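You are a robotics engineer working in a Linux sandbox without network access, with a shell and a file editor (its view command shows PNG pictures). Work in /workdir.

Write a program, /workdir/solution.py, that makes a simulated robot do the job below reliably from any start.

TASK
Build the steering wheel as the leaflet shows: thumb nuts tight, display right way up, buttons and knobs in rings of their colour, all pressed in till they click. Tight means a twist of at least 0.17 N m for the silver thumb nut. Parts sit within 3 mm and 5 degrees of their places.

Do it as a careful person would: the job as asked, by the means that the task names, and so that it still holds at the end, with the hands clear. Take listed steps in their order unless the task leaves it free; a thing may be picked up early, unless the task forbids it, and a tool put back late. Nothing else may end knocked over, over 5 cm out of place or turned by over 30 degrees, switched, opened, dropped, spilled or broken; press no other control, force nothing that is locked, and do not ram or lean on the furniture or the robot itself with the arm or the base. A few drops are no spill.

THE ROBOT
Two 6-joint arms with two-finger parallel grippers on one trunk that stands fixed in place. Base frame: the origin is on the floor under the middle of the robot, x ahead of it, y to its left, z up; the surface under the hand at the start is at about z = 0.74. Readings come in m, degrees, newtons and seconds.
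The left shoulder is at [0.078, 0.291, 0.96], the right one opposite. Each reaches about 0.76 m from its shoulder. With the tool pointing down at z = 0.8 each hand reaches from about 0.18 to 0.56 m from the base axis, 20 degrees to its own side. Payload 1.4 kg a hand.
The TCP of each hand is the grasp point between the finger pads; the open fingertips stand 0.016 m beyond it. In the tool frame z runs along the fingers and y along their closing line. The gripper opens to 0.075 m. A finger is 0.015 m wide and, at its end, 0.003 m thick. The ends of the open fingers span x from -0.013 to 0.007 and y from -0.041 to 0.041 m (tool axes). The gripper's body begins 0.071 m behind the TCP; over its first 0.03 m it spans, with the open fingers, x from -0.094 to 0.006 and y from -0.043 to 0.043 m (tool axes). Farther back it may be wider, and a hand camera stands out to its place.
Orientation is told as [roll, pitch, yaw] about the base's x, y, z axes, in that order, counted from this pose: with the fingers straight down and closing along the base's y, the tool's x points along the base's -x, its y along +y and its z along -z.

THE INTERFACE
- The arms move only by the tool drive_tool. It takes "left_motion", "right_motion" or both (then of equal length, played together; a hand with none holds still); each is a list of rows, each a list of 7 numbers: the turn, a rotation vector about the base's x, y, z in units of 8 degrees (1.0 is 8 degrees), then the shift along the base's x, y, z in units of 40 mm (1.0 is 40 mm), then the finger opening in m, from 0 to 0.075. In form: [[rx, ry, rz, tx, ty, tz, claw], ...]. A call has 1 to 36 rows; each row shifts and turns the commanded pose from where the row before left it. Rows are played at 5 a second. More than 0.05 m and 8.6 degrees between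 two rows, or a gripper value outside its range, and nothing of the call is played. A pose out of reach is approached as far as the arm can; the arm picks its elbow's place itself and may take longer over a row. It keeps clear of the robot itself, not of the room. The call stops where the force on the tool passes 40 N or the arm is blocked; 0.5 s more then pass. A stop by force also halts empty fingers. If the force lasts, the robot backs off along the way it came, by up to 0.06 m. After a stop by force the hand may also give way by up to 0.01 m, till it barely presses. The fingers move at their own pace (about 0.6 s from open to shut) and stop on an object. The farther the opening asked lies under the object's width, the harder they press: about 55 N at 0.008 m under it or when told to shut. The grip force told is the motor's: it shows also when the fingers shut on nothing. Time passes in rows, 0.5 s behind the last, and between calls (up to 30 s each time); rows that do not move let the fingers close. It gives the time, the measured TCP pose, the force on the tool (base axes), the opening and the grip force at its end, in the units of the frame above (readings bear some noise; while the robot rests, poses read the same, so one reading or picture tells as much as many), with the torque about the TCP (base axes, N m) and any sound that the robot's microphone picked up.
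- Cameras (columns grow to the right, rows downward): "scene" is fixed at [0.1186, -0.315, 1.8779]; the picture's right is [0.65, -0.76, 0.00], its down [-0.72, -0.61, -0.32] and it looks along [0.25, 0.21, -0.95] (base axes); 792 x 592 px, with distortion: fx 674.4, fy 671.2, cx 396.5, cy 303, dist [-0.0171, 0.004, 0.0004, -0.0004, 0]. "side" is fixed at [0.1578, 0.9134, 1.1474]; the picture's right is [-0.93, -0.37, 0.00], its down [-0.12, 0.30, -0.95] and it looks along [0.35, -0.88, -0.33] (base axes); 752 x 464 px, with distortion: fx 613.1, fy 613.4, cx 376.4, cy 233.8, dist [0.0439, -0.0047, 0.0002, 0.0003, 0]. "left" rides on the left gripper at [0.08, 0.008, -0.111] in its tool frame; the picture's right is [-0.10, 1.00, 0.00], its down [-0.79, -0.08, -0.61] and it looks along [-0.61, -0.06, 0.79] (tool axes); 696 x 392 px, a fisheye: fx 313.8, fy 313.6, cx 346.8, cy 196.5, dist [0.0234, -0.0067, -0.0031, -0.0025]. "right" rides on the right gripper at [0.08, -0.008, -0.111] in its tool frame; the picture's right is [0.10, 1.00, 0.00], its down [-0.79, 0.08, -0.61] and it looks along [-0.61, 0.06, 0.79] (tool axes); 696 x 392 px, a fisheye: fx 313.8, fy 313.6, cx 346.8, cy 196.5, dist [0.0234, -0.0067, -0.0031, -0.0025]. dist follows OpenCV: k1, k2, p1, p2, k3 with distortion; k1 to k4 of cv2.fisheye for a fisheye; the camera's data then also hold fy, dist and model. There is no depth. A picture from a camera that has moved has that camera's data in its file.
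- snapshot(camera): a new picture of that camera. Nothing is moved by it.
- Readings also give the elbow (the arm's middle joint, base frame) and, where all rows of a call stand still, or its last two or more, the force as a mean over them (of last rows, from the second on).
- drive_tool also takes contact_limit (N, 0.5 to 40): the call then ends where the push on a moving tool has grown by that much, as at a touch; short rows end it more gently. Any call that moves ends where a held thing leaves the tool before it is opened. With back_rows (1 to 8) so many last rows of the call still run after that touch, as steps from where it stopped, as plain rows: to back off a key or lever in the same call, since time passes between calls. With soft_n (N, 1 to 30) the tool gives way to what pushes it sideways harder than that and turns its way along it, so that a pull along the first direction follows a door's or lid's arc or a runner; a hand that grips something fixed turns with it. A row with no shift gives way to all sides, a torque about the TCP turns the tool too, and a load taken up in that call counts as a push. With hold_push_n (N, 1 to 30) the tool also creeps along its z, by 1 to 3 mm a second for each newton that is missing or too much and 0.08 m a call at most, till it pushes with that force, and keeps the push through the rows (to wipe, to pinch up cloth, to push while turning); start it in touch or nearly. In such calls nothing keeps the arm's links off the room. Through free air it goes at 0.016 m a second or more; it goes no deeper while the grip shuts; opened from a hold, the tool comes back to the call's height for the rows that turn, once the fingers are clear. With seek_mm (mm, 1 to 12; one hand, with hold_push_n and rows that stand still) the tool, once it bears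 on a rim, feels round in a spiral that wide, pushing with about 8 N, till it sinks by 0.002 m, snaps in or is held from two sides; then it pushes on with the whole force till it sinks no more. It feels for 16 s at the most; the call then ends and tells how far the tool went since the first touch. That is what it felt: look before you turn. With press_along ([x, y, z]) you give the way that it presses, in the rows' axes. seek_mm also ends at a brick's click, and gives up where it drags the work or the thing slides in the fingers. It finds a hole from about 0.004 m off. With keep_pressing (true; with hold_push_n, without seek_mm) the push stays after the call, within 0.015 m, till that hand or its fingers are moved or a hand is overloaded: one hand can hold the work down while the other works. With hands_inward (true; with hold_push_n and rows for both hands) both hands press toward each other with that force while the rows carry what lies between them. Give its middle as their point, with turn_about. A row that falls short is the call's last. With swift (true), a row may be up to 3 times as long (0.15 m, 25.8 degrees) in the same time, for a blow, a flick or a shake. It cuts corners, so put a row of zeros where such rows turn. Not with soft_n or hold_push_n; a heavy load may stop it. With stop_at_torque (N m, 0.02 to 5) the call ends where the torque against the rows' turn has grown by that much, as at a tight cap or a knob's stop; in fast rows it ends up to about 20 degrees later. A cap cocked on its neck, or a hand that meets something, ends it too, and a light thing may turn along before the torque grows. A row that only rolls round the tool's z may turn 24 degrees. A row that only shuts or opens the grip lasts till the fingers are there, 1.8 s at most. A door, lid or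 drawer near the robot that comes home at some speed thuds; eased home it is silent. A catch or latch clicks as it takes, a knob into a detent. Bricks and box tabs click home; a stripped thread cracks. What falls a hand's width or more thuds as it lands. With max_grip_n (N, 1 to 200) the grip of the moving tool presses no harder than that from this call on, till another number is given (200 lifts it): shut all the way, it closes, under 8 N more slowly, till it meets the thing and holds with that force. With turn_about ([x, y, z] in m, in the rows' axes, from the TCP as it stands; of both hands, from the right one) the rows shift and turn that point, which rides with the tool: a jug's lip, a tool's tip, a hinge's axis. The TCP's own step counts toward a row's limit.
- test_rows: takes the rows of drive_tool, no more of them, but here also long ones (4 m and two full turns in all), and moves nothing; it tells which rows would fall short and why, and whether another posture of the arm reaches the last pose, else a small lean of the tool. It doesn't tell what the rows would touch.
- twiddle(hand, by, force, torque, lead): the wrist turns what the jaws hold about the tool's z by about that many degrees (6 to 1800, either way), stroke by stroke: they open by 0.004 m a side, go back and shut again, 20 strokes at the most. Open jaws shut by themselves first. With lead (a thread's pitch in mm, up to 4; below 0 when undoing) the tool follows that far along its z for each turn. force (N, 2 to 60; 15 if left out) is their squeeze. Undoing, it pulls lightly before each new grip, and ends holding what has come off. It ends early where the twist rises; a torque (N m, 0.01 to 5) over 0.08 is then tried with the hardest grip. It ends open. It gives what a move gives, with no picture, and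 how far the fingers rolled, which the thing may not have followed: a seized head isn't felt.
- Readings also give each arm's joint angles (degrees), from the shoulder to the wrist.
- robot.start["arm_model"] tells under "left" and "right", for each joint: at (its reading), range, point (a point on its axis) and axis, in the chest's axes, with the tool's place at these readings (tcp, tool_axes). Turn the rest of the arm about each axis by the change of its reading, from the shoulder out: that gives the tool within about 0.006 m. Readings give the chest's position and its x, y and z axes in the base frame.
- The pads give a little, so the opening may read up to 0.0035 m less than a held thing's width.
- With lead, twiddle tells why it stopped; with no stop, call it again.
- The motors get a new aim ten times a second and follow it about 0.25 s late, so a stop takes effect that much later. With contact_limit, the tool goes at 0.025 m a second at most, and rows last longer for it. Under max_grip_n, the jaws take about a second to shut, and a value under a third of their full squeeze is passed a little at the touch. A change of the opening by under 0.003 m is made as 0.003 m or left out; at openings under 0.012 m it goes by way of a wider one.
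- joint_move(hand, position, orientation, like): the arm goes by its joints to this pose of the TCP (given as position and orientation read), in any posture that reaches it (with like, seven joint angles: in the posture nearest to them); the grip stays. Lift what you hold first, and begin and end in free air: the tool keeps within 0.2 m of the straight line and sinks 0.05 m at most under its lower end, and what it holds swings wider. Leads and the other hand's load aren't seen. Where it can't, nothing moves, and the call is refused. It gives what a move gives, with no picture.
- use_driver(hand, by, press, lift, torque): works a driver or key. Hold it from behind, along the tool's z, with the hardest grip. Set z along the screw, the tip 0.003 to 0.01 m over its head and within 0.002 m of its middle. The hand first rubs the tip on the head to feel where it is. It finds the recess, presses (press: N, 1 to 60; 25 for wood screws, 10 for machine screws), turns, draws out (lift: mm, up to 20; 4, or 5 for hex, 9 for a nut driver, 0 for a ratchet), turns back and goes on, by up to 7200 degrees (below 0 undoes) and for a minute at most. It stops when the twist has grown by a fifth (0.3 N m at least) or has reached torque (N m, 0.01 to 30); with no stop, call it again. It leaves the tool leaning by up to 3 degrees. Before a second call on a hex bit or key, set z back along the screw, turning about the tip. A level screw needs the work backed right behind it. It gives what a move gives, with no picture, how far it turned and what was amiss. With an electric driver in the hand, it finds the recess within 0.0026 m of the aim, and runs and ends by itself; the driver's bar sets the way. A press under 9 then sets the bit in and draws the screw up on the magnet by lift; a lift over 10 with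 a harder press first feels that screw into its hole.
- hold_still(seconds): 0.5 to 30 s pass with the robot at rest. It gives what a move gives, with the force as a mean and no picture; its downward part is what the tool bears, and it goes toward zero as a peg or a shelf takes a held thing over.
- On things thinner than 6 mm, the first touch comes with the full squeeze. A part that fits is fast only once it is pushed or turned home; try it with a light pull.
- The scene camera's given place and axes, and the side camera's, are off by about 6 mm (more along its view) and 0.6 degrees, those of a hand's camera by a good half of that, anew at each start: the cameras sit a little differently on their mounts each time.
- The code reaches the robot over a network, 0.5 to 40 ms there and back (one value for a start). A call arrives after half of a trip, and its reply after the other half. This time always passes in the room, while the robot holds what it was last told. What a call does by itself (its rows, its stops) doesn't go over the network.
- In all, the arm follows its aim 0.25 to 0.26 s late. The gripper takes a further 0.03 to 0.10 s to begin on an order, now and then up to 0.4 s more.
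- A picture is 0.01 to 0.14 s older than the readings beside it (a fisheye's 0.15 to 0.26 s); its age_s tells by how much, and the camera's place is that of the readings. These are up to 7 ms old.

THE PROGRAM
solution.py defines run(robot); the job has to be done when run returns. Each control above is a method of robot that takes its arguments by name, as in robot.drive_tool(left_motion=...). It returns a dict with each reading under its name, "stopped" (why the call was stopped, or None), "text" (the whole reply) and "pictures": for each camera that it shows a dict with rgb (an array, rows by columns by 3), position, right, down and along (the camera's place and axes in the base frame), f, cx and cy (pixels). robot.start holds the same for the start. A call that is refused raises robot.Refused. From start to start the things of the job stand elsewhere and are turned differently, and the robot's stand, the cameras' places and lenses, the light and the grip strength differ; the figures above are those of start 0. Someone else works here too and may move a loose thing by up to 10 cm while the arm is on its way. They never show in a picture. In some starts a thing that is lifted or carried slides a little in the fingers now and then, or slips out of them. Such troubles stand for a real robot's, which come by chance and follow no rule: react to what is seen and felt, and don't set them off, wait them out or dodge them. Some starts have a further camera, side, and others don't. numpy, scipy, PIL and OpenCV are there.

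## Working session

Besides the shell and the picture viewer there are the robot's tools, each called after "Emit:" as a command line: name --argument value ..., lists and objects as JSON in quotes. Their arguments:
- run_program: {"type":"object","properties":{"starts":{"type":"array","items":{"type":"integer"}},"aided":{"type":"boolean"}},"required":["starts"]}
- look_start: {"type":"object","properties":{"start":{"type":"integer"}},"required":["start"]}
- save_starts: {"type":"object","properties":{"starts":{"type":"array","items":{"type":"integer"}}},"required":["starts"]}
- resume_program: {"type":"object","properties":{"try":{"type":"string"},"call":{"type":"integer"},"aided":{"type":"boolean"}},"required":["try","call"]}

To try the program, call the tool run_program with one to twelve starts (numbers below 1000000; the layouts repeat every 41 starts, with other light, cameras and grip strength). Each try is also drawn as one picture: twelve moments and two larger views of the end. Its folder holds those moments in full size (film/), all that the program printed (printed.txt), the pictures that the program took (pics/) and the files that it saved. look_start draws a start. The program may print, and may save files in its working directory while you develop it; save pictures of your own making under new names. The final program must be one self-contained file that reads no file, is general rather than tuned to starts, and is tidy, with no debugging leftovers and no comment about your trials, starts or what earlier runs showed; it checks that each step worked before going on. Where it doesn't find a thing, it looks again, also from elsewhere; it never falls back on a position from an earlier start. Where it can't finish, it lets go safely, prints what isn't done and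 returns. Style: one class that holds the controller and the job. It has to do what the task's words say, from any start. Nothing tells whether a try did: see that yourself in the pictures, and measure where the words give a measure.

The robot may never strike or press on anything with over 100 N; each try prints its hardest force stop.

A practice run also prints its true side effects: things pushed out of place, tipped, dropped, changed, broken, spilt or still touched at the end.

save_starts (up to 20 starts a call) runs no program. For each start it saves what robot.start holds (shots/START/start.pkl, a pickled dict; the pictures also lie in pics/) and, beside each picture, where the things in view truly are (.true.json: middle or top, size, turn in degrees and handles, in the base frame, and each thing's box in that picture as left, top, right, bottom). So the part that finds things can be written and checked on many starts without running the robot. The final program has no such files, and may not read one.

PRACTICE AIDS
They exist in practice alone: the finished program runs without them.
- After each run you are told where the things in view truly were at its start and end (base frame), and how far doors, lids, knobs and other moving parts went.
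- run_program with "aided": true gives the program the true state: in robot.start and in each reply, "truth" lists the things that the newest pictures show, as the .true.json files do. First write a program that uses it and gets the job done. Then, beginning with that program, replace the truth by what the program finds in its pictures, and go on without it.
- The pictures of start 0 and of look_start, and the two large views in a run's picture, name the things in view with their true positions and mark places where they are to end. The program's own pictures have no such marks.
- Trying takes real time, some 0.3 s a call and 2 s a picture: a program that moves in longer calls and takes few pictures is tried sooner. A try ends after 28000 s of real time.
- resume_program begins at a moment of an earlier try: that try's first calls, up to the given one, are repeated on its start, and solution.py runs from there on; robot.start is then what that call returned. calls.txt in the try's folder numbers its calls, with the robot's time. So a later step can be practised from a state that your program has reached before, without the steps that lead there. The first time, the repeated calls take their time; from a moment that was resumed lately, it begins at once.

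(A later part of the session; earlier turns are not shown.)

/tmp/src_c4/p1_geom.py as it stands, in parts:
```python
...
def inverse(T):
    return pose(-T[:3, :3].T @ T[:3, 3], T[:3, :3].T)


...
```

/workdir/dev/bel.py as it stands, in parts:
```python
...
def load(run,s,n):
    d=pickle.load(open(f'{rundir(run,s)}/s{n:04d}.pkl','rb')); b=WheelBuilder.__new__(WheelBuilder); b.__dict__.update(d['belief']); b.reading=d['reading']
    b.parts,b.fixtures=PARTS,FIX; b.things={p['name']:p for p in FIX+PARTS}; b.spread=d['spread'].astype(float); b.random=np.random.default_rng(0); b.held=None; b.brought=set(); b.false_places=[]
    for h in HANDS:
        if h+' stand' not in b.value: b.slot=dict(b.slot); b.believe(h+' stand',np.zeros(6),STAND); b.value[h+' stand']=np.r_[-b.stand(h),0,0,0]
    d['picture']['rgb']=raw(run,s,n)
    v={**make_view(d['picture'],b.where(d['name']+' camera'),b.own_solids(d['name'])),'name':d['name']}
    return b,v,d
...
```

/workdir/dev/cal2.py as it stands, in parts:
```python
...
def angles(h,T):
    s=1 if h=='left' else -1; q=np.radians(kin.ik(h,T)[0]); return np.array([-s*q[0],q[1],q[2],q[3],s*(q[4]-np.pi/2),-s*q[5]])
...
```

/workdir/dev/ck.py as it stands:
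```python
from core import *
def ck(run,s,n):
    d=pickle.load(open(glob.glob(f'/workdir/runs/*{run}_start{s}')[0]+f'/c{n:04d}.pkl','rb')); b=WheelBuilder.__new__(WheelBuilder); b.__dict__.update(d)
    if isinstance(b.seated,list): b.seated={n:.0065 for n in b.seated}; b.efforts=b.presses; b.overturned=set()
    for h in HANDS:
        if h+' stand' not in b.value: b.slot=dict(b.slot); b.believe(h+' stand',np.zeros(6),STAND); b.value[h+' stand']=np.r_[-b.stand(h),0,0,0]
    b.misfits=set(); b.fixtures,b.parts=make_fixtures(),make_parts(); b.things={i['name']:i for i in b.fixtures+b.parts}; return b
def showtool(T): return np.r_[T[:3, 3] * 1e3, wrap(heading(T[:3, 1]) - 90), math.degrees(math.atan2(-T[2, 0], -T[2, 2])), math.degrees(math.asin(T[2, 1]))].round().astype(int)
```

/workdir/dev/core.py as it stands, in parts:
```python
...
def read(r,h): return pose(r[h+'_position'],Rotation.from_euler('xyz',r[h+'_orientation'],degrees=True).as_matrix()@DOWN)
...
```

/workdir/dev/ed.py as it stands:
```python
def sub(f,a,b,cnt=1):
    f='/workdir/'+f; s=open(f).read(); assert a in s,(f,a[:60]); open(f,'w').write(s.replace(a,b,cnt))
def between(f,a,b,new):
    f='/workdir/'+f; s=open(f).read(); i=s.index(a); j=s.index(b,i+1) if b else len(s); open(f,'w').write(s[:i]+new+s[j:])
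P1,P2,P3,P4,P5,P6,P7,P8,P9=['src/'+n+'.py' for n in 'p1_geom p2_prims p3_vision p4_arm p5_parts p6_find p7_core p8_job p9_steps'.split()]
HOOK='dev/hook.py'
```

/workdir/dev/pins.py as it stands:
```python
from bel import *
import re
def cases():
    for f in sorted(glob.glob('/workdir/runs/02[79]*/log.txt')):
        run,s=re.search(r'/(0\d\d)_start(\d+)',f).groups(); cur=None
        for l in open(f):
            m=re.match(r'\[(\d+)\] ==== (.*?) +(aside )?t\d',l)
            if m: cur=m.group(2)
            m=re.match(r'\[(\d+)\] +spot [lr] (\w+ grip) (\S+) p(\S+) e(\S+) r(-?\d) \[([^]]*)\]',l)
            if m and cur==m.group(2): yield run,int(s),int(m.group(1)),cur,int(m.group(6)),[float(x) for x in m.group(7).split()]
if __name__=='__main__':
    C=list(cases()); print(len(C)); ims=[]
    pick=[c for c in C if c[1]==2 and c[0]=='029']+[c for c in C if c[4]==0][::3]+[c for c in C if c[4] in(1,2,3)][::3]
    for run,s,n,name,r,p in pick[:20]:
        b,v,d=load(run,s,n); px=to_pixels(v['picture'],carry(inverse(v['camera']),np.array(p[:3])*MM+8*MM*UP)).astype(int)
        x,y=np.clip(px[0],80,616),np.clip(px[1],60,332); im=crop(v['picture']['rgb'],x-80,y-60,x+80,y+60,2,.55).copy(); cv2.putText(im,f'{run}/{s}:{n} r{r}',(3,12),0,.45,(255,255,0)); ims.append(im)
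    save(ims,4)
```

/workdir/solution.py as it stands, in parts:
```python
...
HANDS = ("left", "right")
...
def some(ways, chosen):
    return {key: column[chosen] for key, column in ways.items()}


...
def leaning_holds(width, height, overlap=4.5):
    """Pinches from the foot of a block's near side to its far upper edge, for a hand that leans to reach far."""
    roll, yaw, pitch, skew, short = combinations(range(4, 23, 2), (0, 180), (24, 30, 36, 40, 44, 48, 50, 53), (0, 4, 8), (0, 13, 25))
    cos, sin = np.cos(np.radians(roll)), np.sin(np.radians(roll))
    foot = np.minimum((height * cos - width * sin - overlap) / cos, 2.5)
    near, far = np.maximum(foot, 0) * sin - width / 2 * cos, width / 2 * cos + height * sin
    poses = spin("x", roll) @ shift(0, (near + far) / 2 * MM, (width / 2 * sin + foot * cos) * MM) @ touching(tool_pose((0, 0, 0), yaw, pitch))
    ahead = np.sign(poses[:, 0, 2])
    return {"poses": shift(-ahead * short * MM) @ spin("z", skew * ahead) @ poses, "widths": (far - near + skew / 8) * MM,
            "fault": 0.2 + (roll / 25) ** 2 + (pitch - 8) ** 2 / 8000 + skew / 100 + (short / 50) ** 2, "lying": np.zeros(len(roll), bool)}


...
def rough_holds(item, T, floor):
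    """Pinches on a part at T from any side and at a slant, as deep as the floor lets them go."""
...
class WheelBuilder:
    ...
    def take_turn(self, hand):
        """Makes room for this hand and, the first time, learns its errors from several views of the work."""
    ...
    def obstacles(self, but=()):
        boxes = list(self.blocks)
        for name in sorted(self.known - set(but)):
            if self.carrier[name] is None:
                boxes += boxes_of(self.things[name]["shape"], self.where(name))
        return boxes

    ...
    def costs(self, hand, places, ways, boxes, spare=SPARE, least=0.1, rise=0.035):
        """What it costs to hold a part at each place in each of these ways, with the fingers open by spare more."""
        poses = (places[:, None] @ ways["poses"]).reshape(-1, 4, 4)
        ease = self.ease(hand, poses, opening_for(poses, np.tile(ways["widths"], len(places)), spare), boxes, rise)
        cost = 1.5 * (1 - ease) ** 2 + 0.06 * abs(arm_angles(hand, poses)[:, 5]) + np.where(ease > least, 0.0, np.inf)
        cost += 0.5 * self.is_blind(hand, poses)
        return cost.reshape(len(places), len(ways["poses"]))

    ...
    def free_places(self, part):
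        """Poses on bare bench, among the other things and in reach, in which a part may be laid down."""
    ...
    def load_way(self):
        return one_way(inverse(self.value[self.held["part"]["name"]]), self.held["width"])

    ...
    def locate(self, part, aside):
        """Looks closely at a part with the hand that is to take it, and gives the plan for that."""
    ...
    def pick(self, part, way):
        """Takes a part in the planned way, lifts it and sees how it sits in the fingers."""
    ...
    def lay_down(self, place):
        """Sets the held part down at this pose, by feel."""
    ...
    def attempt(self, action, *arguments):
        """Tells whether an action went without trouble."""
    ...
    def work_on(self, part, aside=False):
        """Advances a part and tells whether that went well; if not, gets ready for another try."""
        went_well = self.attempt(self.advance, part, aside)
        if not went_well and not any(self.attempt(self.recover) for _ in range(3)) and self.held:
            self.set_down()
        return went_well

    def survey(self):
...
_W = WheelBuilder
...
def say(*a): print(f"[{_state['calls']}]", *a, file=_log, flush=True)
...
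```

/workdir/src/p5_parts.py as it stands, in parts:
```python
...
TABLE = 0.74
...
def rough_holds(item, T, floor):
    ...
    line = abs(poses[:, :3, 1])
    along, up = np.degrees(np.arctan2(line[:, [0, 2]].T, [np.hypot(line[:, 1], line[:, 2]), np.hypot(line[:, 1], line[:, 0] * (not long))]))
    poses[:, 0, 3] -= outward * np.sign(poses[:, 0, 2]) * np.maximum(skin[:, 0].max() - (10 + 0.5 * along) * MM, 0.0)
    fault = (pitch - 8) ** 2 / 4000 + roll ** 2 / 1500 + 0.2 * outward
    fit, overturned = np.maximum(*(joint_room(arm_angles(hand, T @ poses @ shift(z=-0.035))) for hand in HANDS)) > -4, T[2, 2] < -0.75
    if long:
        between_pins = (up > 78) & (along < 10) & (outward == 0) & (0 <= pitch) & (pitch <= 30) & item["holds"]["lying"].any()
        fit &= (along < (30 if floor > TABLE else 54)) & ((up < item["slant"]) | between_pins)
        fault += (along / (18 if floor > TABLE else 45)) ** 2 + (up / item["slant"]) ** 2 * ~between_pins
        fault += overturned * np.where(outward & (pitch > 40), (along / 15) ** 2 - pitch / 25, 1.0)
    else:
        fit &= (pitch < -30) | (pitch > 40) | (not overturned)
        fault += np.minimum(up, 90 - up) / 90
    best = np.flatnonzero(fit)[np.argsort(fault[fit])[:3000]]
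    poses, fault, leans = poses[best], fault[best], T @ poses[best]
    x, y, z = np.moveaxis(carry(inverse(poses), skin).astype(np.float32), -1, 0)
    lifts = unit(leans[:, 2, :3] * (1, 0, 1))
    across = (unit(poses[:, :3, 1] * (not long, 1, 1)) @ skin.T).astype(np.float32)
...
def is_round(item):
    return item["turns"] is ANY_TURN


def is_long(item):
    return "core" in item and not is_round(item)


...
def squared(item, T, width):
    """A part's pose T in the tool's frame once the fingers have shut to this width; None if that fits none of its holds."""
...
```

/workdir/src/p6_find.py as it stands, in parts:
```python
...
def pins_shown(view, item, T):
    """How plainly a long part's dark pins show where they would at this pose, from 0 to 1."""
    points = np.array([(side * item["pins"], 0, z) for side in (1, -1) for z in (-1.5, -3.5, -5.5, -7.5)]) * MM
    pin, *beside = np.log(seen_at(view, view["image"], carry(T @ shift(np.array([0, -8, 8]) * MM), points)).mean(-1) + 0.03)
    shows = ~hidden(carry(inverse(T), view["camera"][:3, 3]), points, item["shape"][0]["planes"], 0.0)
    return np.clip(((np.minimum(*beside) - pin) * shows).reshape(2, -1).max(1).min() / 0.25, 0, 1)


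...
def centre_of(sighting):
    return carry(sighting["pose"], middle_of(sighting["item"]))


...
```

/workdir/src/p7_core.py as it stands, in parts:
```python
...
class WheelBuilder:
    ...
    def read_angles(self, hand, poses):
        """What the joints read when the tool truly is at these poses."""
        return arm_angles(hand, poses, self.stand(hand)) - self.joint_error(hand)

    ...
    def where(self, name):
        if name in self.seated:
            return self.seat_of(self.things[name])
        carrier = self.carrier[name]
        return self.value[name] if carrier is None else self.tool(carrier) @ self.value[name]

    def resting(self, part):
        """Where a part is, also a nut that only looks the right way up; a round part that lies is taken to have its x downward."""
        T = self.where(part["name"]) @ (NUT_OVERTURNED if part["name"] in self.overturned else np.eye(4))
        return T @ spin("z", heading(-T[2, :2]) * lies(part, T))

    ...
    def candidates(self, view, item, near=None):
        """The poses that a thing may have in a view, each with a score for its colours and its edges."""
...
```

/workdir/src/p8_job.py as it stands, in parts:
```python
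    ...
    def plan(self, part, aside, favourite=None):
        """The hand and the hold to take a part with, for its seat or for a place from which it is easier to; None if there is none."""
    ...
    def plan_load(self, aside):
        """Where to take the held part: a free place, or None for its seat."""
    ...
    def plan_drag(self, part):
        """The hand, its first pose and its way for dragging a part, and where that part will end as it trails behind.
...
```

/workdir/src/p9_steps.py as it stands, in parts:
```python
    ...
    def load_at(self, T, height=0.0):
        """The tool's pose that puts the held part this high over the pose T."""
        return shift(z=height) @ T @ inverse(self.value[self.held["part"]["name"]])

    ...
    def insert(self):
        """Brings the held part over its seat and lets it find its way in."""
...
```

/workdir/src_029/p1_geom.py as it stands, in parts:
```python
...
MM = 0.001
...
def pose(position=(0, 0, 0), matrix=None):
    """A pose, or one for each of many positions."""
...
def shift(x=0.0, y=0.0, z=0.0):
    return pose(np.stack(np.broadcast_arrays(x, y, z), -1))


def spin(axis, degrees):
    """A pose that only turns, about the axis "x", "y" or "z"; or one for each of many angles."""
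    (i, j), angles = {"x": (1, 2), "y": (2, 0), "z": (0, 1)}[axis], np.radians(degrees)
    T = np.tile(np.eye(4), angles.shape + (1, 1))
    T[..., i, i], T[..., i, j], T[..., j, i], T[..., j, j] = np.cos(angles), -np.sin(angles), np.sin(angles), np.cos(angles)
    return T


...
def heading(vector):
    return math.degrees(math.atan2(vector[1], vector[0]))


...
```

```bash
cd /workdir && python - <<'E'
import sys; sys.path.insert(0,'dev')
from ed import *
sub(P5,'np.where(outward & (pitch > 40),','np.where((outward > 0) & (pitch > 40),')
sub(P5,'(up / item["slant"]) ** 2 * ~between_pins','2 * (up / item["slant"]) ** 2 * ~between_pins')
E
cd dev; cat > pins2.py <<'E'
from pins import *
import sys
C=[c for c in cases()][int(sys.argv[1])::2]
for run,s,n,name,r,p in C:
    b,v,d=load(run,s,n); part=b.things[name]; b.known=set(b.known)-{name}
    O=[o for o in b.candidates(v,part,(np.array(p[:3])*MM,0.13)) if np.linalg.norm(centre_of(o)[:2]-np.array(p[:2])*MM)<.03 and o['share']>.45]
    best={}
    for o in sorted(O,key=lambda o:-o['score']): best.setdefault(o['rest'],o)
    if not best: print(run,s,n,'none'); continue
    k=list(best)[0]
    if k!=r or '-a' in sys.argv or pins_shown(v,part,best[k]['pose'])>.3: print(run,s,n,f'was r{r}','CHANGED' if k!=r else '',' | '.join(f"r{k} {o['score']:.2f} e{o['share']:.2f} pin{pins_shown(v,part,o['pose']):.1f}" for k,o in list(best.items())[:3]),flush=True)
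E
(python pins2.py 0 > /tmp/a.txt & python pins2.py 1 > /tmp/b.txt; wait); sort -k1,1 -k2,2n -k3,3n /tmp/a.txt /tmp/b.txt
```

```text
027 5 29 was r2  r2 1.05 e0.92 pin1.0 | r1 0.54 e0.58 pin-0.0
027 5 43 was r2  r2 0.97 e0.91 pin0.5 | r1 0.72 e0.81 pin-0.0 | r0 0.71 e0.75 pin-0.0
027 42 889 was r2  r2 1.07 e0.94 pin1.0 | r1 0.75 e0.88 pin0.0 | r0 0.74 e0.84 pin0.0
027 42 965 was r2  r2 1.07 e0.94 pin1.0 | r1 0.81 e0.69 pin1.0 | r0 0.62 e0.71 pin0.0
027 42 1015 was r2  r2 1.12 e0.96 pin1.0 | r0 0.77 e0.86 pin0.0 | r1 0.75 e0.87 pin-0.0
027 43 19 was r0  r0 1.09 e0.91 pin1.0 | r1 0.68 e0.81 pin0.0 | r2 0.63 e0.72 pin0.0
029 2 20 was r0  r0 1.15 e0.94 pin1.0 | r1 0.71 e0.81 pin0.0 | r2 0.68 e0.76 pin-0.0
029 2 1101 was r0 CHANGED r3 0.77 e0.89 pin1.0 | r0 0.59 e0.79 pin-0.0 | r1 0.57 e0.81 pin-0.0
029 2 1103 was r0 CHANGED r3 0.99 e0.96 pin1.0 | r0 0.76 e0.83 pin-0.0 | r1 0.74 e0.88 pin-0.0
029 5 31 was r2  r2 0.97 e0.88 pin1.0 | r1 0.53 e0.64 pin-0.0 | r0 0.48 e0.54 pin-0.0
029 5 1067 was r1  r1 0.90 e0.75 pin1.0 | r0 0.63 e0.65 pin0.0 | r2 0.57 e0.62 pin-0.0
029 21 968 was r0 CHANGED r1 0.99 e0.82 pin1.0 | r0 0.67 e0.70 pin0.0 | r2 0.62 e0.66 pin-0.0
029 29 1063 was r2  r2 1.12 e0.94 pin1.0 | r0 0.77 e0.83 pin-0.0 | r1 0.77 e0.88 pin-0.0
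029 29 1085 was r2  r2 1.14 e0.95 pin1.0 | r1 0.75 e0.84 pin-0.0 | r0 0.71 e0.75 pin-0.0
029 29 1107 was r2  r2 1.14 e0.95 pin1.0 | r1 0.72 e0.81 pin-0.0 | r0 0.69 e0.74 pin-0.0
```

```bash
cd /workdir/dev; cat > disp3.py <<'E'
from bel import *
np.set_printoptions(precision=0,suppress=True)
for n,p in ((982,(392,201,752)),(984,(392,201,752)),(992,(392,201,752)),(1032,None),(1034,None),(1036,None),(957,(571,-431,756)),(1015,(423,126,752))):
    b,v,d=load('029',5,n); part=b.things['display']; b.known=set(b.known)-{'display'}
    O=b.candidates(v,part,p and (np.array(p)*MM,.13)); best={}
    for o in sorted(O,key=lambda o:-o['score']): best.setdefault((o['rest'],o['item'] is part),o)
    print(n,' | '.join(f"r{k[0]}{'' if k[1] else 'B'} {o['score']:.2f} p{o['paint']:.2f} e{o['share']:.2f} pin{pins_shown(v,part,o['pose']):.1f} {o['pose'][:2,3]*1e3} {heading(o['pose'][:3,0]):.0f}" for k,o in list(best.items())[:3]))
E
python disp3.py
```

```text
982 r2 0.72 p0.77 e0.93 pin-0.0 [395. 202.] 45 | r0 0.66 p0.81 e0.80 pin-0.0 [391. 206.] 45 | r1 0.58 p0.70 e0.82 pin-0.0 [400. 199.] -135
984 r2 0.68 p0.76 e0.90 pin-0.0 [396. 202.] 45 | r0 0.62 p0.81 e0.74 pin-0.0 [390. 205.] 45 | r1 0.55 p0.67 e0.82 pin-0.0 [401. 197.] -135
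992 r2 0.72 p0.77 e0.93 pin-0.0 [395. 201.] 45 | r0 0.66 p0.82 e0.80 pin-0.0 [391. 205.] 45 | r1 0.59 p0.71 e0.83 pin-0.0 [400. 198.] -135
1032 r0B 0.78 p0.67 e1.01 pin0.5 [499. 143.] 85
1034 r0B 0.92 p0.68 e1.01 pin1.0 [497. 142.] 85
1036 r0B 0.92 p0.68 e1.01 pin1.0 [495. 146.] -95
957 r-1 0.96 p0.98 e0.97 pin0.0 [ 572. -434.] -76 | r0 0.51 p0.64 e0.77 pin-0.0 [ 565. -437.] -76 | r0B 0.46 p0.46 e1.00 pin0.0 [ 572. -435.] -76
1015 r0 0.86 p0.89 e0.97 pin0.0 [426. 134.] -99 | r1 0.50 p0.70 e0.69 pin-0.0 [432. 136.] -99 | r2 0.47 p0.71 e0.62 pin0.0 [421. 137.] -99
```

```bash
cd /workdir/dev; cat > plans.py <<'E'
from ck import *
import time,re
np.set_printoptions(precision=1,suppress=True,linewidth=200)
def show(T): return np.r_[T[:3, 3] * 1e3, heading(T[:3, 0]), math.degrees(math.acos(min(T[2, 2], 1)))].round().astype(int)
def step(b,name,T=None,depth=4):
    p=b.things[name]
    if T is not None: b.value[name]=T; b.known.add(name); b.carrier[name]=None
    for _ in range(depth):
        t=time.time(); T=b.resting(p); w=b.plan(p,False)
        if w is None:
            try: r=b.plan_drag(p); print('   at',show(T),'DRAG',r[0],showtool(r[1]),r[2]*1e3,show(r[3])); b.value[name]=r[3]; continue
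            except Trouble as e: print('   at',show(T),e); return
        tool=T@w['poses']; line=w['poses'][:3,1]
        print('   at',show(T),w['hand'],'cost %.2f'%w['cost'],showtool(tool),'w%.1f'%(w['widths']*1e3),'seat' if w['straight'] else 'relay' if 'lying' in w else 'ROUGH',np.degrees(np.arcsin(line[[0,2]])).round(),'x%.0f'%(w['poses'][0,3]*1e3),end=' ')
        h=w['hand']; inh=inverse(w['poses']); width=w['widths']-.001
        if is_long(p): width=.0174 if abs(line[2])>.9 else p['holds']['widths'][0]-.001
        elif is_round(p): width=p['holds']['widths'][0]-.001
        sq=squared(p,inh,width); b.angles[h]=b.read_angles(h,shift(z=.035)@tool)
        b.value[name]=inh if sq is None else sq; b.carrier[name]=h; b.held=dict(hand=h,part=p,width=width,square=sq is not None)
        try: pl=b.plan_load(False)
        except Trouble as e: print(e); b.held=None; return
        print('sq',sq is not None,'->','seat' if pl is None else (show(pl),showtool(b.load_at(pl))),'%.0fs'%(time.time()-t),flush=True); b.held=None; b.carrier[name]=None
        if pl is None: return
        tilt=show(pl)[4]
        if is_long(p) and 45<tilt<80:
            if abs(pl[2,0])>.5: pl=pose((*pl[:2,3],TABLE))@spin('z',heading(pl[:3,1])-90)@p['rests'][0]
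            else: pl=pose((*pl[:2,3],TABLE))@spin('z',heading(pl[:3,0])+180*(pl[2,1]<0))@p['rests'][1]
        elif is_long(p) and tilt>80: pl=shift(z=-.006)@pl
        b.value[name]=pl
def at(x,y,yaw,rest): return shift(x*MM,y*MM,TABLE)@spin('z',yaw)@rest
def first(run,s,name):
    for l in open(glob.glob(f'/workdir/runs/*{run}_start{s}')[0]+'/log.txt'):
        m=re.match(r'\[(\d+)\] ==== '+name+'  t',l)
        if m: return ck(run,s,int(m.group(1)))
if __name__=='__main__':
  if sys.argv[1]=='a':
    for s,n in ((49,'yellow button'),(49,'green button'),(21,'red button'),(3,'blue button'),(35,'display'),(80,'display'),(14,'display')):
        print(s,n); step(first('029',s,n),n)
  else:
    b=first('029',29,'right grip'); G=b.things['right grip']['rests']; D=b.things['display']['back']['rests'][0]
    print('r2'); step(b,'right grip',at(385,-447,-51,G[2]))
    print('r3'); step(first('029',2,'right grip'),'right grip',at(530,-167,19,G[3]))
    print('face down'); step(first('029',5,'display'),'display',at(495,143,85,D))
    print('face down'); step(first('029',5,'display'),'display',at(495,143,0,D))
E
(python plans.py a > /tmp/a.txt 2>&1 & python plans.py b > /tmp/b.txt 2>&1; wait); cat /tmp/a.txt /tmp/b.txt
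```

```text
49 yellow button
   at [186  75 749 -36  90] left cost 3.77 [185  76 757   0 -16   4] w23.3 ROUGH [-4. 35.] x-8 sq True -> (array([310, 288, 749, 100,  90]), array([310, 289, 758, -80, -19,   0])) 5s
   at [310 288 749 100  90] left cost 0.39 [307 303 756 100 -32   0] w18.0 seat [0. 0.] x-7 sq True -> seat 1s
49 green button
   at [ 193   -4  749 -112   71] left cost 2.94 [ 197   -5  760 -120   38  -20] w17.9 ROUGH [22.  1.] x-11 sq True -> (array([ 310, -162,  749,  -80,   90]), array([ 311, -165,  761,  -80,   18,    0])) 6s
   at [ 310 -162  749  -80   90] right cost 0.45 [ 313 -177  756  -80  -32    0] w18.0 seat [0. 0.] x-7 sq True -> seat 2s
21 red button
   at [181 -96 749   6  73] left cost 1.22 [193 -95 760   6 -15   0] w18.0 seat [0. 0.] x-7 sq True -> seat 4s
3 blue button
   at [ 254 -144  749  142   73] left cost 4.09 [ 255 -141  759 -156   30    8] w25.9 ROUGH [-23. -53.] x-10 sq True -> (array([274,  36, 749,   0,  90]), array([278,  36, 758,   0, -12,   0])) 5s
   at [274  36 749   0  90] right cost 0.51 [288  36 756   0 -28   0] w18.0 seat [0. 0.] x-7 sq True -> seat 2s
35 display
   at [ 704 -365  752  -63    0] right cost 3.58 [ 689 -339  771  -54   44    8] w46.7 ROUGH [-9.  8.] x-30 sq True -> (array([ 544, -414,  748, -100,    0]), array([ 549, -385,  767, -100,   43,    0])) 2s
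   at [ 544 -414  748 -100    0] right cost 2.07 [ 534 -443  767   72   44  -18] w47.8 seat [ -8. -18.] x30 sq True -> (array([ 508, -324,  748,  180,    0]), array([ 477, -323,  768,    0,   42,   -4])) 2s
   at [ 508 -324  748  180    0] right cost 1.71 [ 477 -320  768   -8   48  -16] w47.7 seat [ -8. -16.] x31 sq True -> (array([ 508, -324,  748,  180,    0]), array([ 476, -323,  768,    0,   47,   -4])) 2s
   at [ 508 -324  748  180    0] right cost 1.71 [ 477 -320  768   -8   48  -16] w47.7 seat [ -8. -16.] x31 sq True -> (array([ 508, -324,  748,  180,    0]), array([ 476, -323,  768,    0,   47,   -4])) 2s
80 display
   at [ 698 -362  752  -73    0] right cost 4.74 [ 685 -334  773  -65   44   14] w47.5 relay [-8. 14.] x-31 sq True -> (array([ 454, -216,  748,  -40,    0]), array([ 430, -196,  769,  -40,   43,    0])) 2s
   at [ 454 -216  748  -40    0] left cost 1.96 [ 427 -199  767  -32   48   18] w47.8 seat [-8. 18.] x-31 sq True -> (array([508, 144, 748, -20,   0]), array([478, 154, 767, -20,  46,   4])) 3s
   at [508 144 748 -20   0] left cost 1.95 [477 151 767 -12  48  18] w47.8 seat [-8. 18.] x-31 sq True -> (array([508, 144, 748, -20,   0]), array([478, 154, 767, -20,  46,   4])) 2s
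   at [508 144 748 -20   0] left cost 1.95 [477 151 767 -12  48  18] w47.8 seat [-8. 18.] x-31 sq True -> (array([508, 144, 748, -20,   0]), array([478, 154, 767, -20,  46,   4])) 2s
14 display
   at [ 691 -483  748   32    0] right cost 2.91 [ 665 -498  762   24   49   -4] w46.3 ROUGH [ 8. -4.] x-31 sq True -> (array([526, 126, 748,   0,   0]), array([495, 126, 762,   0,  49,   0])) 1s
   at [526 126 748   0   0] left cost 0.51 [519 125 767   0  48   4] w44.8 seat [0. 4.] x-7 sq True -> (array([580,  72, 748, -40,   0]), array([575,  77, 767, -40,  48,   0])) 1s
   at [580  72 748 -40   0] left cost 0.51 [574  76 767 -40  48   4] w44.8 seat [0. 4.] x-7 sq True -> (array([580,  72, 748, -40,   0]), array([575,  77, 767, -40,  48,   0])) 1s
   at [580  72 748 -40   0] left cost 0.51 [574  76 767 -40  48   4] w44.8 seat [0. 4.] x-7 sq True -> (array([580,  72, 748, -40,   0]), array([575,  77, 767, -40,  48,   0])) 1s
r2
   at [ 385 -447  754  -51   90] right cost 2.04 [ 378 -453  763  -48    0    0] w19.6 ROUGH [ -3. -87.] x0 sq True -> (array([ 292, -414,  755,    0,   52]), array([ 292, -416,  767,    0,    0,  -38])) 2s
   at [ 292 -414  748    0   42] right cost 2.71 [ 292 -423  763    0    0   20] w29.3 ROUGH [  0. -22.] x0 sq True -> seat 1s
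r3
   at [ 530 -167  758   19  180] right cost 0.86 [ 493 -180  756   18   44    0] w28.3 ROUGH [ 1. -0.] x-39 sq True -> (array([ 400, -180,  789,  100,   73]), array([ 402, -189,  827,  -80,  -63,    0])) 4s
   at [ 400 -180  748  100    0] right cost 0.17 [ 401 -184  767  100   24    0] w28.0 seat [0. 0.] x-4 sq True -> seat 0s
face down
   at [495 143 756  85 180] left cost 1.49 [497 175 757 -90  44   4] w45.1 ROUGH [ 5. -4.] x32 sq True -> (array([400, 270, 785, 100,  73]), array([398, 281, 815, 100, -63,   0])) 6s
   at [400 270 748 100   0] left cost 1.25 [400 271 767 -80   8   0] w44.0 relay [-0.  0.] x1 sq True -> (array([ 418,  126,  748, -140,    0]), array([417, 125, 767,  40,   8,   0])) 4s
   at [ 418  126  748 -140    0] right cost 0.41 [415 125 769  40  30  -6] w45.2 seat [-0. -6.] x3 sq True -> (array([ 418, -432,  748,  160,    0]), array([ 416, -431,  769,  -20,   30,    0])) 2s
   at [ 418 -432  748  160    0] right cost 0.40 [ 416 -430  769  -20   30   -6] w45.2 seat [-0. -6.] x3 sq True -> (array([ 418, -432,  748,  160,    0]), array([ 416, -431,  769,  -20,   30,    0])) 2s
face down
   at [495 143 756   0 180] left cost 1.81 [463 143 755   6  49   0] w44.9 ROUGH [-6. -0.] x-32 sq True -> (array([400, 270, 785, -80,  73]), array([399, 278, 816, 100, -58,   0])) 6s
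   at [400 270 748 -80   0] left cost 0.59 [397 276 767 -72  44   4] w45.8 seat [-8.  4.] x-6 sq True -> (array([598,  90, 748, -20,   0]), array([592,  92, 767, -20,  44,   0])) 2s
   at [598  90 748 -20   0] left cost 0.52 [592  91 767 -12  44   4] w45.8 seat [-8.  4.] x-6 sq True -> (array([598,  90, 748, -20,   0]), array([592,  92, 767, -20,  44,   0])) 2s
   at [598  90 748 -20   0] left cost 0.52 [592  91 767 -12  44   4] w45.8 seat [-8.  4.] x-6 sq True -> (array([598,  90, 748, -20,   0]), array([592,  92, 767, -20,  44,   0])) 2s
```

```bash
cd /workdir && python - <<'E'
import glob,re
for f in sorted(glob.glob('/workdir/runs/02[4-9]*/log.txt')):
    cur=None; plan=''; last=None
    for l in open(f):
        m=re.match(r'\[(\d+)\] ==== (.*?) +(aside )?t\d',l)
        if m: cur=m.group(2); continue
        if cur=='display':
            if ' plan ->' in l: plan=l.split('->')[1].strip()
            if 'plan_load ->' in l and plan and 'ROUGH' not in plan and 'w44.0' not in plan: print(f.split('/')[3][:12],l.split()[0],re.sub(' +',' ',plan+' | '+l.split('->')[1].strip())[:130]); plan=''
E
```

```text
027_start10 [1223] right cost 1.16 tool [ 586 -364 774 89 36 -10] rel pitch 37 w46.7 seat | sqTrue w45.8 seat
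027_start41 [956] right cost 0.64 tool [ 530 -416 773 82 24 -6] rel pitch 25 w46.2 seat | sqTrue w44.7 seat
027_start5 [966] right cost 0.54 tool [ 416 -560 768 52 32 -4] rel pitch 32 w45.8 seat | sqTrue w43.2 place [ 418 -630 748 140 0] tool [ 414 -628 7
027_start5 [987] right cost 0.43 tool [ 419 -628 768 -44 36 -4] rel pitch 36 w45.3 seat | sqTrue w43.9 place [ 346 -558 748 140 0] tool [ 343 -556 
027_start5 [1025] right cost 0.43 tool [ 344 -558 768 -45 36 -4] rel pitch 36 w45.3 seat | sqTrue w43.9 seat
027_start5 [1042] right cost 0.44 tool [ 344 -571 768 -55 40 -4] rel pitch 40 w44.8 seat | sqTrue w43.6 seat
027_start54 [952] right cost 2.35 tool [ 704 -465 770 5 48 -12] rel pitch 49 w46.9 seat | sqTrue w47.0 place [ 400 54 748 -140 0] tool [395 53 767 3
027_start54 [973] right cost 0.73 tool [397 53 768 32 44 -6] rel pitch 44 w46.2 seat | sqTrue w45.4 seat
027_start6 [996] right cost 0.56 tool [ 549 -334 771 88 32 -4] rel pitch 32 w45.8 seat | sqTrue w44.0 seat
027_start7 [940] right cost 0.77 tool [ 569 -483 774 76 28 -10] rel pitch 30 w46.7 seat | sqTrue w45.0 seat
029_start10 [895] right cost 0.98 tool [ 586 -363 774 89 36 -10] rel pitch 37 w46.7 seat | sqTrue w45.4 seat
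029_start14 [891] left cost 0.51 tool [523 127 767 2 48 4] rel pitch 48 w44.8 seat | sqTrue w43.5 seat
029_start2 [972] right cost 2.55 tool [ 627 -416 772 64 53 -14] rel pitch 54 w47.5 seat | sqTrue w45.5 seat
029_start29 [953] right cost 2.47 tool [ 686 -444 766 49 48 -20] rel pitch 51 w47.8 seat | sqTrue w46.8 place [ 364 -612 748 140 0] tool [ 345 -591 
029_start35 [951] right cost 2.07 tool [ 536 -446 767 72 44 -18] rel pitch 47 w47.8 seat | sqTrue w46.3 seat
029_start5 [1004] left cost 0.80 tool [372 182 767 45 44 4] rel pitch 44 w44.8 seat | sqTrue w45.4 place [ 418 126 748 -100 0] tool [419 158 766 -99
029_start5 [1028] right cost 0.45 tool [425 130 768 72 30 -4] rel pitch 30 w45.8 seat | sqTrue w43.6 place [ 418 -432 748 160 0] tool [ 414 -431 766
029_start80 [991] right cost 1.82 tool [ 522 -421 767 72 44 -18] rel pitch 47 w47.8 seat | sqTrue w47.0 place [ 454 126 748 -140 0] tool [449 127 76
029_start80 [1014] right cost 1.71 tool [430 108 769 31 48 -14] rel pitch 50 w47.5 seat | sqTrue w46.6 seat
```

```bash
cd /workdir && python - <<'E'
import sys; sys.path.insert(0,'dev')
from ed import *
sub(P5,'"fault": 0.2 + (roll / 25) ** 2 + (pitch','"fault": 0.2 + (roll < 8) + (roll / 25) ** 2 + (pitch')
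sub(P5,'''for a hand that leans to reach far."""''','''for a hand that leans to reach far.
    A slight lean does not last, for the fingers turn the block square."""''')
E
cat > dev/probe/flip.py <<'E'
def _upright(b, part):
    for k in range(6):
        if part['name'] in b.known:
            try: b.locate(part, True)
            except Trouble: continue
            say('STATE', part['name'], show(b.where(part['name'])).round())
            if b.where(part['name'])[2, 2] > .97: return
        b.work_on(part, True)
def _flip(b, part):
    name = part['name']; F = pose(part['core']) @ spin('x', 180) @ pose(-part['core'])
    for k in range(3):
        b.work_on(part, True); b.locate(part, True); T = b.resting(part)
        ways = rough_holds(part, T @ F, TABLE); ways['poses'] = F @ ways['poses']
        o = [(c.min(), h, c.argmin()) for h in HANDS for c in [b.costs(h, T[None], ways, b.obstacles([name]))[0] + ways['fault']]]
        c, h, i = min(o); say('FLIP', c, h, showtool(T @ ways['poses'][i]).round())
        if c < 0 and T[2, 2] > .97: break
    b.take_turn(h); b.pick(part, {**some(ways, i), 'hand': h})
    P = b.free_places(part); P = np.concatenate([P @ shift(z=.04) @ spin('y', a) for a in (107, -107)])
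    c = b.costs(h, P, b.load_way(), b.obstacles())[:, 0]; say('FLIP place', c.min(), showtool(b.load_at(P[c.argmin()])).round())
    b.lay_down(P[c.argmin()])
def _build(b):
    b.survey()
    for n in ('right grip', 'left grip'): _upright(b, b.things[n])
    for n in ('display', 'left grip'):
        if b.attempt(_flip, b, b.things[n]): _upright(b, b.things[n])
        elif b.held: b.attempt(b.recover)
_W.build = _build
E
cat build.py; python build.py dev/probe/flip.py MAXFAIL=5 && python -c "import ast;ast.parse(open('solution.py').read())" && sed -n 1,30p dev/smoke.py | cut -c1-200
```

```text
import sys,glob,base64,zlib
"""build.py [dev script ... @state.pkl]: joins the sources; with a script, adds the practice hooks and that script"""
s=''.join(open(f).read() for f in sorted(glob.glob('/workdir/src/p*.py')))
for f in sys.argv[1:]:
    if f==sys.argv[1]: s+='\n\n'+open('/workdir/dev/hook.py').read()
    if f.startswith('@'): s+='\n\nSTATE = '+repr(base64.b64encode(zlib.compress(open(f[1:],'rb').read())))+'\n'
    elif '=' in f: s+='\n'+f+'\n'
    elif f!='-': s+='\n\n'+open(f).read()
open('/workdir/solution.py','w').write(s)
"""runs the job against a perfect stand-in robot without pictures"""
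import sys,os,pickle,glob,json,time
os.makedirs('/tmp/smoke',exist_ok=True); os.chdir('/tmp/smoke')
exec(compile(''.join(open(f).read() for f in sorted(glob.glob('/workdir/src/p*.py')))+'\n'+open('/workdir/dev/hook.py').read(),'src','exec'))
PICS=False
def truth(s):
    seen={}
    for f in sorted(glob.glob(f'/workdir/shots/{s}/pics/*.true.json')):
        d=json.load(open(f))
        for t in (d if isinstance(d,list) else d['things']): seen[(t['name'],tuple(t['centre']))]=t
    return list(seen.values())
class Fake:
    class Refused(Exception): pass
    def __init__(s,st): s.start=st; s.T={h:told_tool(st,h) for h in HANDS}; s.w={h:.075 for h in HANDS}; s.t=0; s.b=None; s.n=0; s.worst=9
    def drive_tool(s,**k):
        h='left' if 'left_motion' in k else 'right'; m=3 if k.get('swift') else 1; r={'stopped':None}
        assert 1<=len(k[h+'_motion'])<=36
        for row in k[h+'_motion']:
            row=np.array(row); assert np.linalg.norm(row[:3])*8<8.6*m and np.linalg.norm(row[3:6])*.04<.05*m and 0<=row[6]<=.075,row
            s.T[h]=nudge(s.T[h],np.r_[row[3:6]*.04,np.radians(row[:3]*8)]); s.w[h]=row[6]; s.t+=.2
            if joint_room(arm_angles(h,s.T[h]))<-1: say('BEYOND',np.degrees(arm_angles(h,s.T[h])))
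        s.t+=.5
        if len(k[h+'_motion'])==3 and not np.any(np.abs(k[h+'_motion'][2][:6])>1e-9) and s.b.pressing: r['heard']='snap'
        for g in HANDS:
            r[g+'_position']=s.T[g][:3,3]; r[g+'_orientation']=Rotation.from_matrix((s.T[g]@TOOL_DOWN)[:3,:3]).as_euler('xyz',degrees=True)
            r[g+'_grip_width']=(.021 if .012<s.w[g]<.02 else s.w[g]) if s.w[g]>0 else s.want; r[g+'_gripper_force']=24; r[g+'_contact_force']=[0,0,0]; r[g+'_torque']=[0,0,.5*(0<s.w[g]<.016)]
        r['time']=s.t; s.last=r; return r
    def hold_still(s,seconds): return {k:v for k,v in s.last.items() if k!='heard'}
def world(s,yaw0=180):
    st=pickle.load(open(f'/workdir/shots/{s}/start.pkl','rb')); f=Fake(st); f.want=.02; b=WheelBuilder(f); out,b.bare=pickle.load(open(f'/workdir/dev/worlds/world{s}.pkl','rb')); L=truth(s)
```

```bash
cd /workdir && sed -n 31,70p dev/smoke.py | cut -c1-220; (timeout 500 python dev/smoke.py 8 > /tmp/a.txt 2>&1; tail -5 /tmp/a.txt; grep -c . /tmp/smoke/log.txt; grep "TROUBLE\|BEYOND" /tmp/smoke/log.txt | head)
```

```text
    if 'jig' not in out:
        J={0:(.487,-.043),8:(.44,-.11),12:(.49,-.05),20:(.44,-.14),21:(.44,-.04),24:(.44,.0),33:(.49,-.1),37:(.44,-.1),34:(.49,0)}[s]; out['jig']=shift(*J,TABLE)@spin('z',-90)
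    for n,d in (('rack',shift(0,-.198)),('tray',shift(.31,.01)),('leaflet',shift(0,.195)@b.fixtures[3]['rests'][0])): out.setdefault(n,out['jig']@d)
    for p in b.parts:
        n=p['name']
        if n not in NAMES: continue
        t=[t for t in L if t['name']==NAMES[n][0]][int(n[-1])-1 if 'nut' in n else 0]
        if t['tilt']>30: out[n]=pose(t['centre'])@spin('z',t['yaw']+yaw0)@spin('y',t['tilt'])@shift(z=-.0005)
        else: out[n]=pose(t['centre'])@spin('z',t['yaw'])@pose(-np.array(NAMES[n][1])*MM)
    b.known=set(out)
    for n,P in out.items(): b.believe(n,P,spread_of(1,1,1,1,1,1))
    b.snap=lambda c:{'name':c}; b.observe=lambda *a,**k:True; b.measure=lambda *a,**k:{'merit':1.0}
    b.inspect=lambda h,p:b.look_at(h,b.centre(p)); b.search=lambda items:None
    b.seen_at_seat=lambda h,p:np.r_[0,0,.0065*(p['kind']=='nut' and p['name'] not in b.efforts),0,0,0]; b.height_over_seat=lambda:0.0
    pick=b.pick
    def pick2(p,w):
        f.want=(w['widths'] if 'lying' in w else p['holds']['widths'][0] if not is_round(p) or abs(w['poses'][2,1])<.6 else w['widths'])-.001; pick(p,w)
    b.pick=pick2; f.b=b; b.pressing=False; press=b.press
    def press2(h,m): b.pressing=True; press(h,m); b.pressing=False
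    b.press=press2
    return b
if __name__=='__main__':
    for s in sys.argv[1:]:
        _log=open(f'log{s}.txt','w'); _state['fails']={}; t=time.time(); b=world(int(s)); b.run(); print(s,'robot time %.0f'%b.reading['time'],'calls',_state['calls'],'cpu %.0f'%(time.time()-t),flush=True)
  File "src", line 2349, in g
  File "src", line 2189, in advance
  File "src", line 2349, in g
  File "src", line 2005, in seat
TypeError: world.<locals>.press2() takes 2 positional arguments but 3 were given
0
```

```bash
cd /workdir && sed -i 's/def press2(h,m): b.pressing=True; press(h,m)/def press2(h,n,m): b.pressing=True; press(h,n,m)/' dev/smoke.py; (timeout 500 python dev/smoke.py 8 > /tmp/a.txt 2>&1 & timeout 500 python dev/smoke.py 35 > /tmp/b.txt 2>&1; wait; tail -4 /tmp/a.txt /tmp/b.txt; grep "TROUBLE\|BEYOND" /tmp/smoke/log{8,35}.txt | head)
```

```text
/tmp/smoke/log8.txt:[18] TROUBLE in lay_down something is in the way under the left grip
/tmp/smoke/log8.txt:[22] TROUBLE in lay_down something is in the way under the left grip
/tmp/smoke/log8.txt:[26] TROUBLE in lay_down something is in the way under the left grip
/tmp/smoke/log8.txt:[30] TROUBLE in lay_down something is in the way under the left grip
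/tmp/smoke/log8.txt:[299] TROUBLE in lay_down something is in the way under the white button
/tmp/smoke/log8.txt:[303] TROUBLE in lay_down something is in the way under the white button
/tmp/smoke/log8.txt:[307] TROUBLE in lay_down something is in the way under the white button
/tmp/smoke/log8.txt:[312] TROUBLE in lay_down something is in the way under the white button
/tmp/smoke/log8.txt:[329] TROUBLE in lay_down something is in the way under the blue button
/tmp/smoke/log8.txt:[333] TROUBLE in lay_down something is in the way under the blue buttontail: option used in invalid context -- 4
```

```bash
cd /workdir && sed -i 's/^    b.press=press2/    b.press=press2; b.touch_down=lambda h,d: b.glide(h,shift(z=-min(d,.012))@b.tool(h))/' dev/smoke.py; (timeout 500 python dev/smoke.py 8 > /tmp/a.txt 2>&1 & timeout 500 python dev/smoke.py 35 > /tmp/b.txt 2>&1; wait; tail -n4 /tmp/a.txt /tmp/b.txt; grep "TROUBLE\|BEYOND" /tmp/smoke/log{8,35}.txt | head)
```

```text
==> /tmp/a.txt <==
The steering wheel is built.
8 robot time 1216 calls 559 cpu 104

==> /tmp/b.txt <==
The steering wheel is built.
35 robot time 1569 calls 606 cpu 58
```

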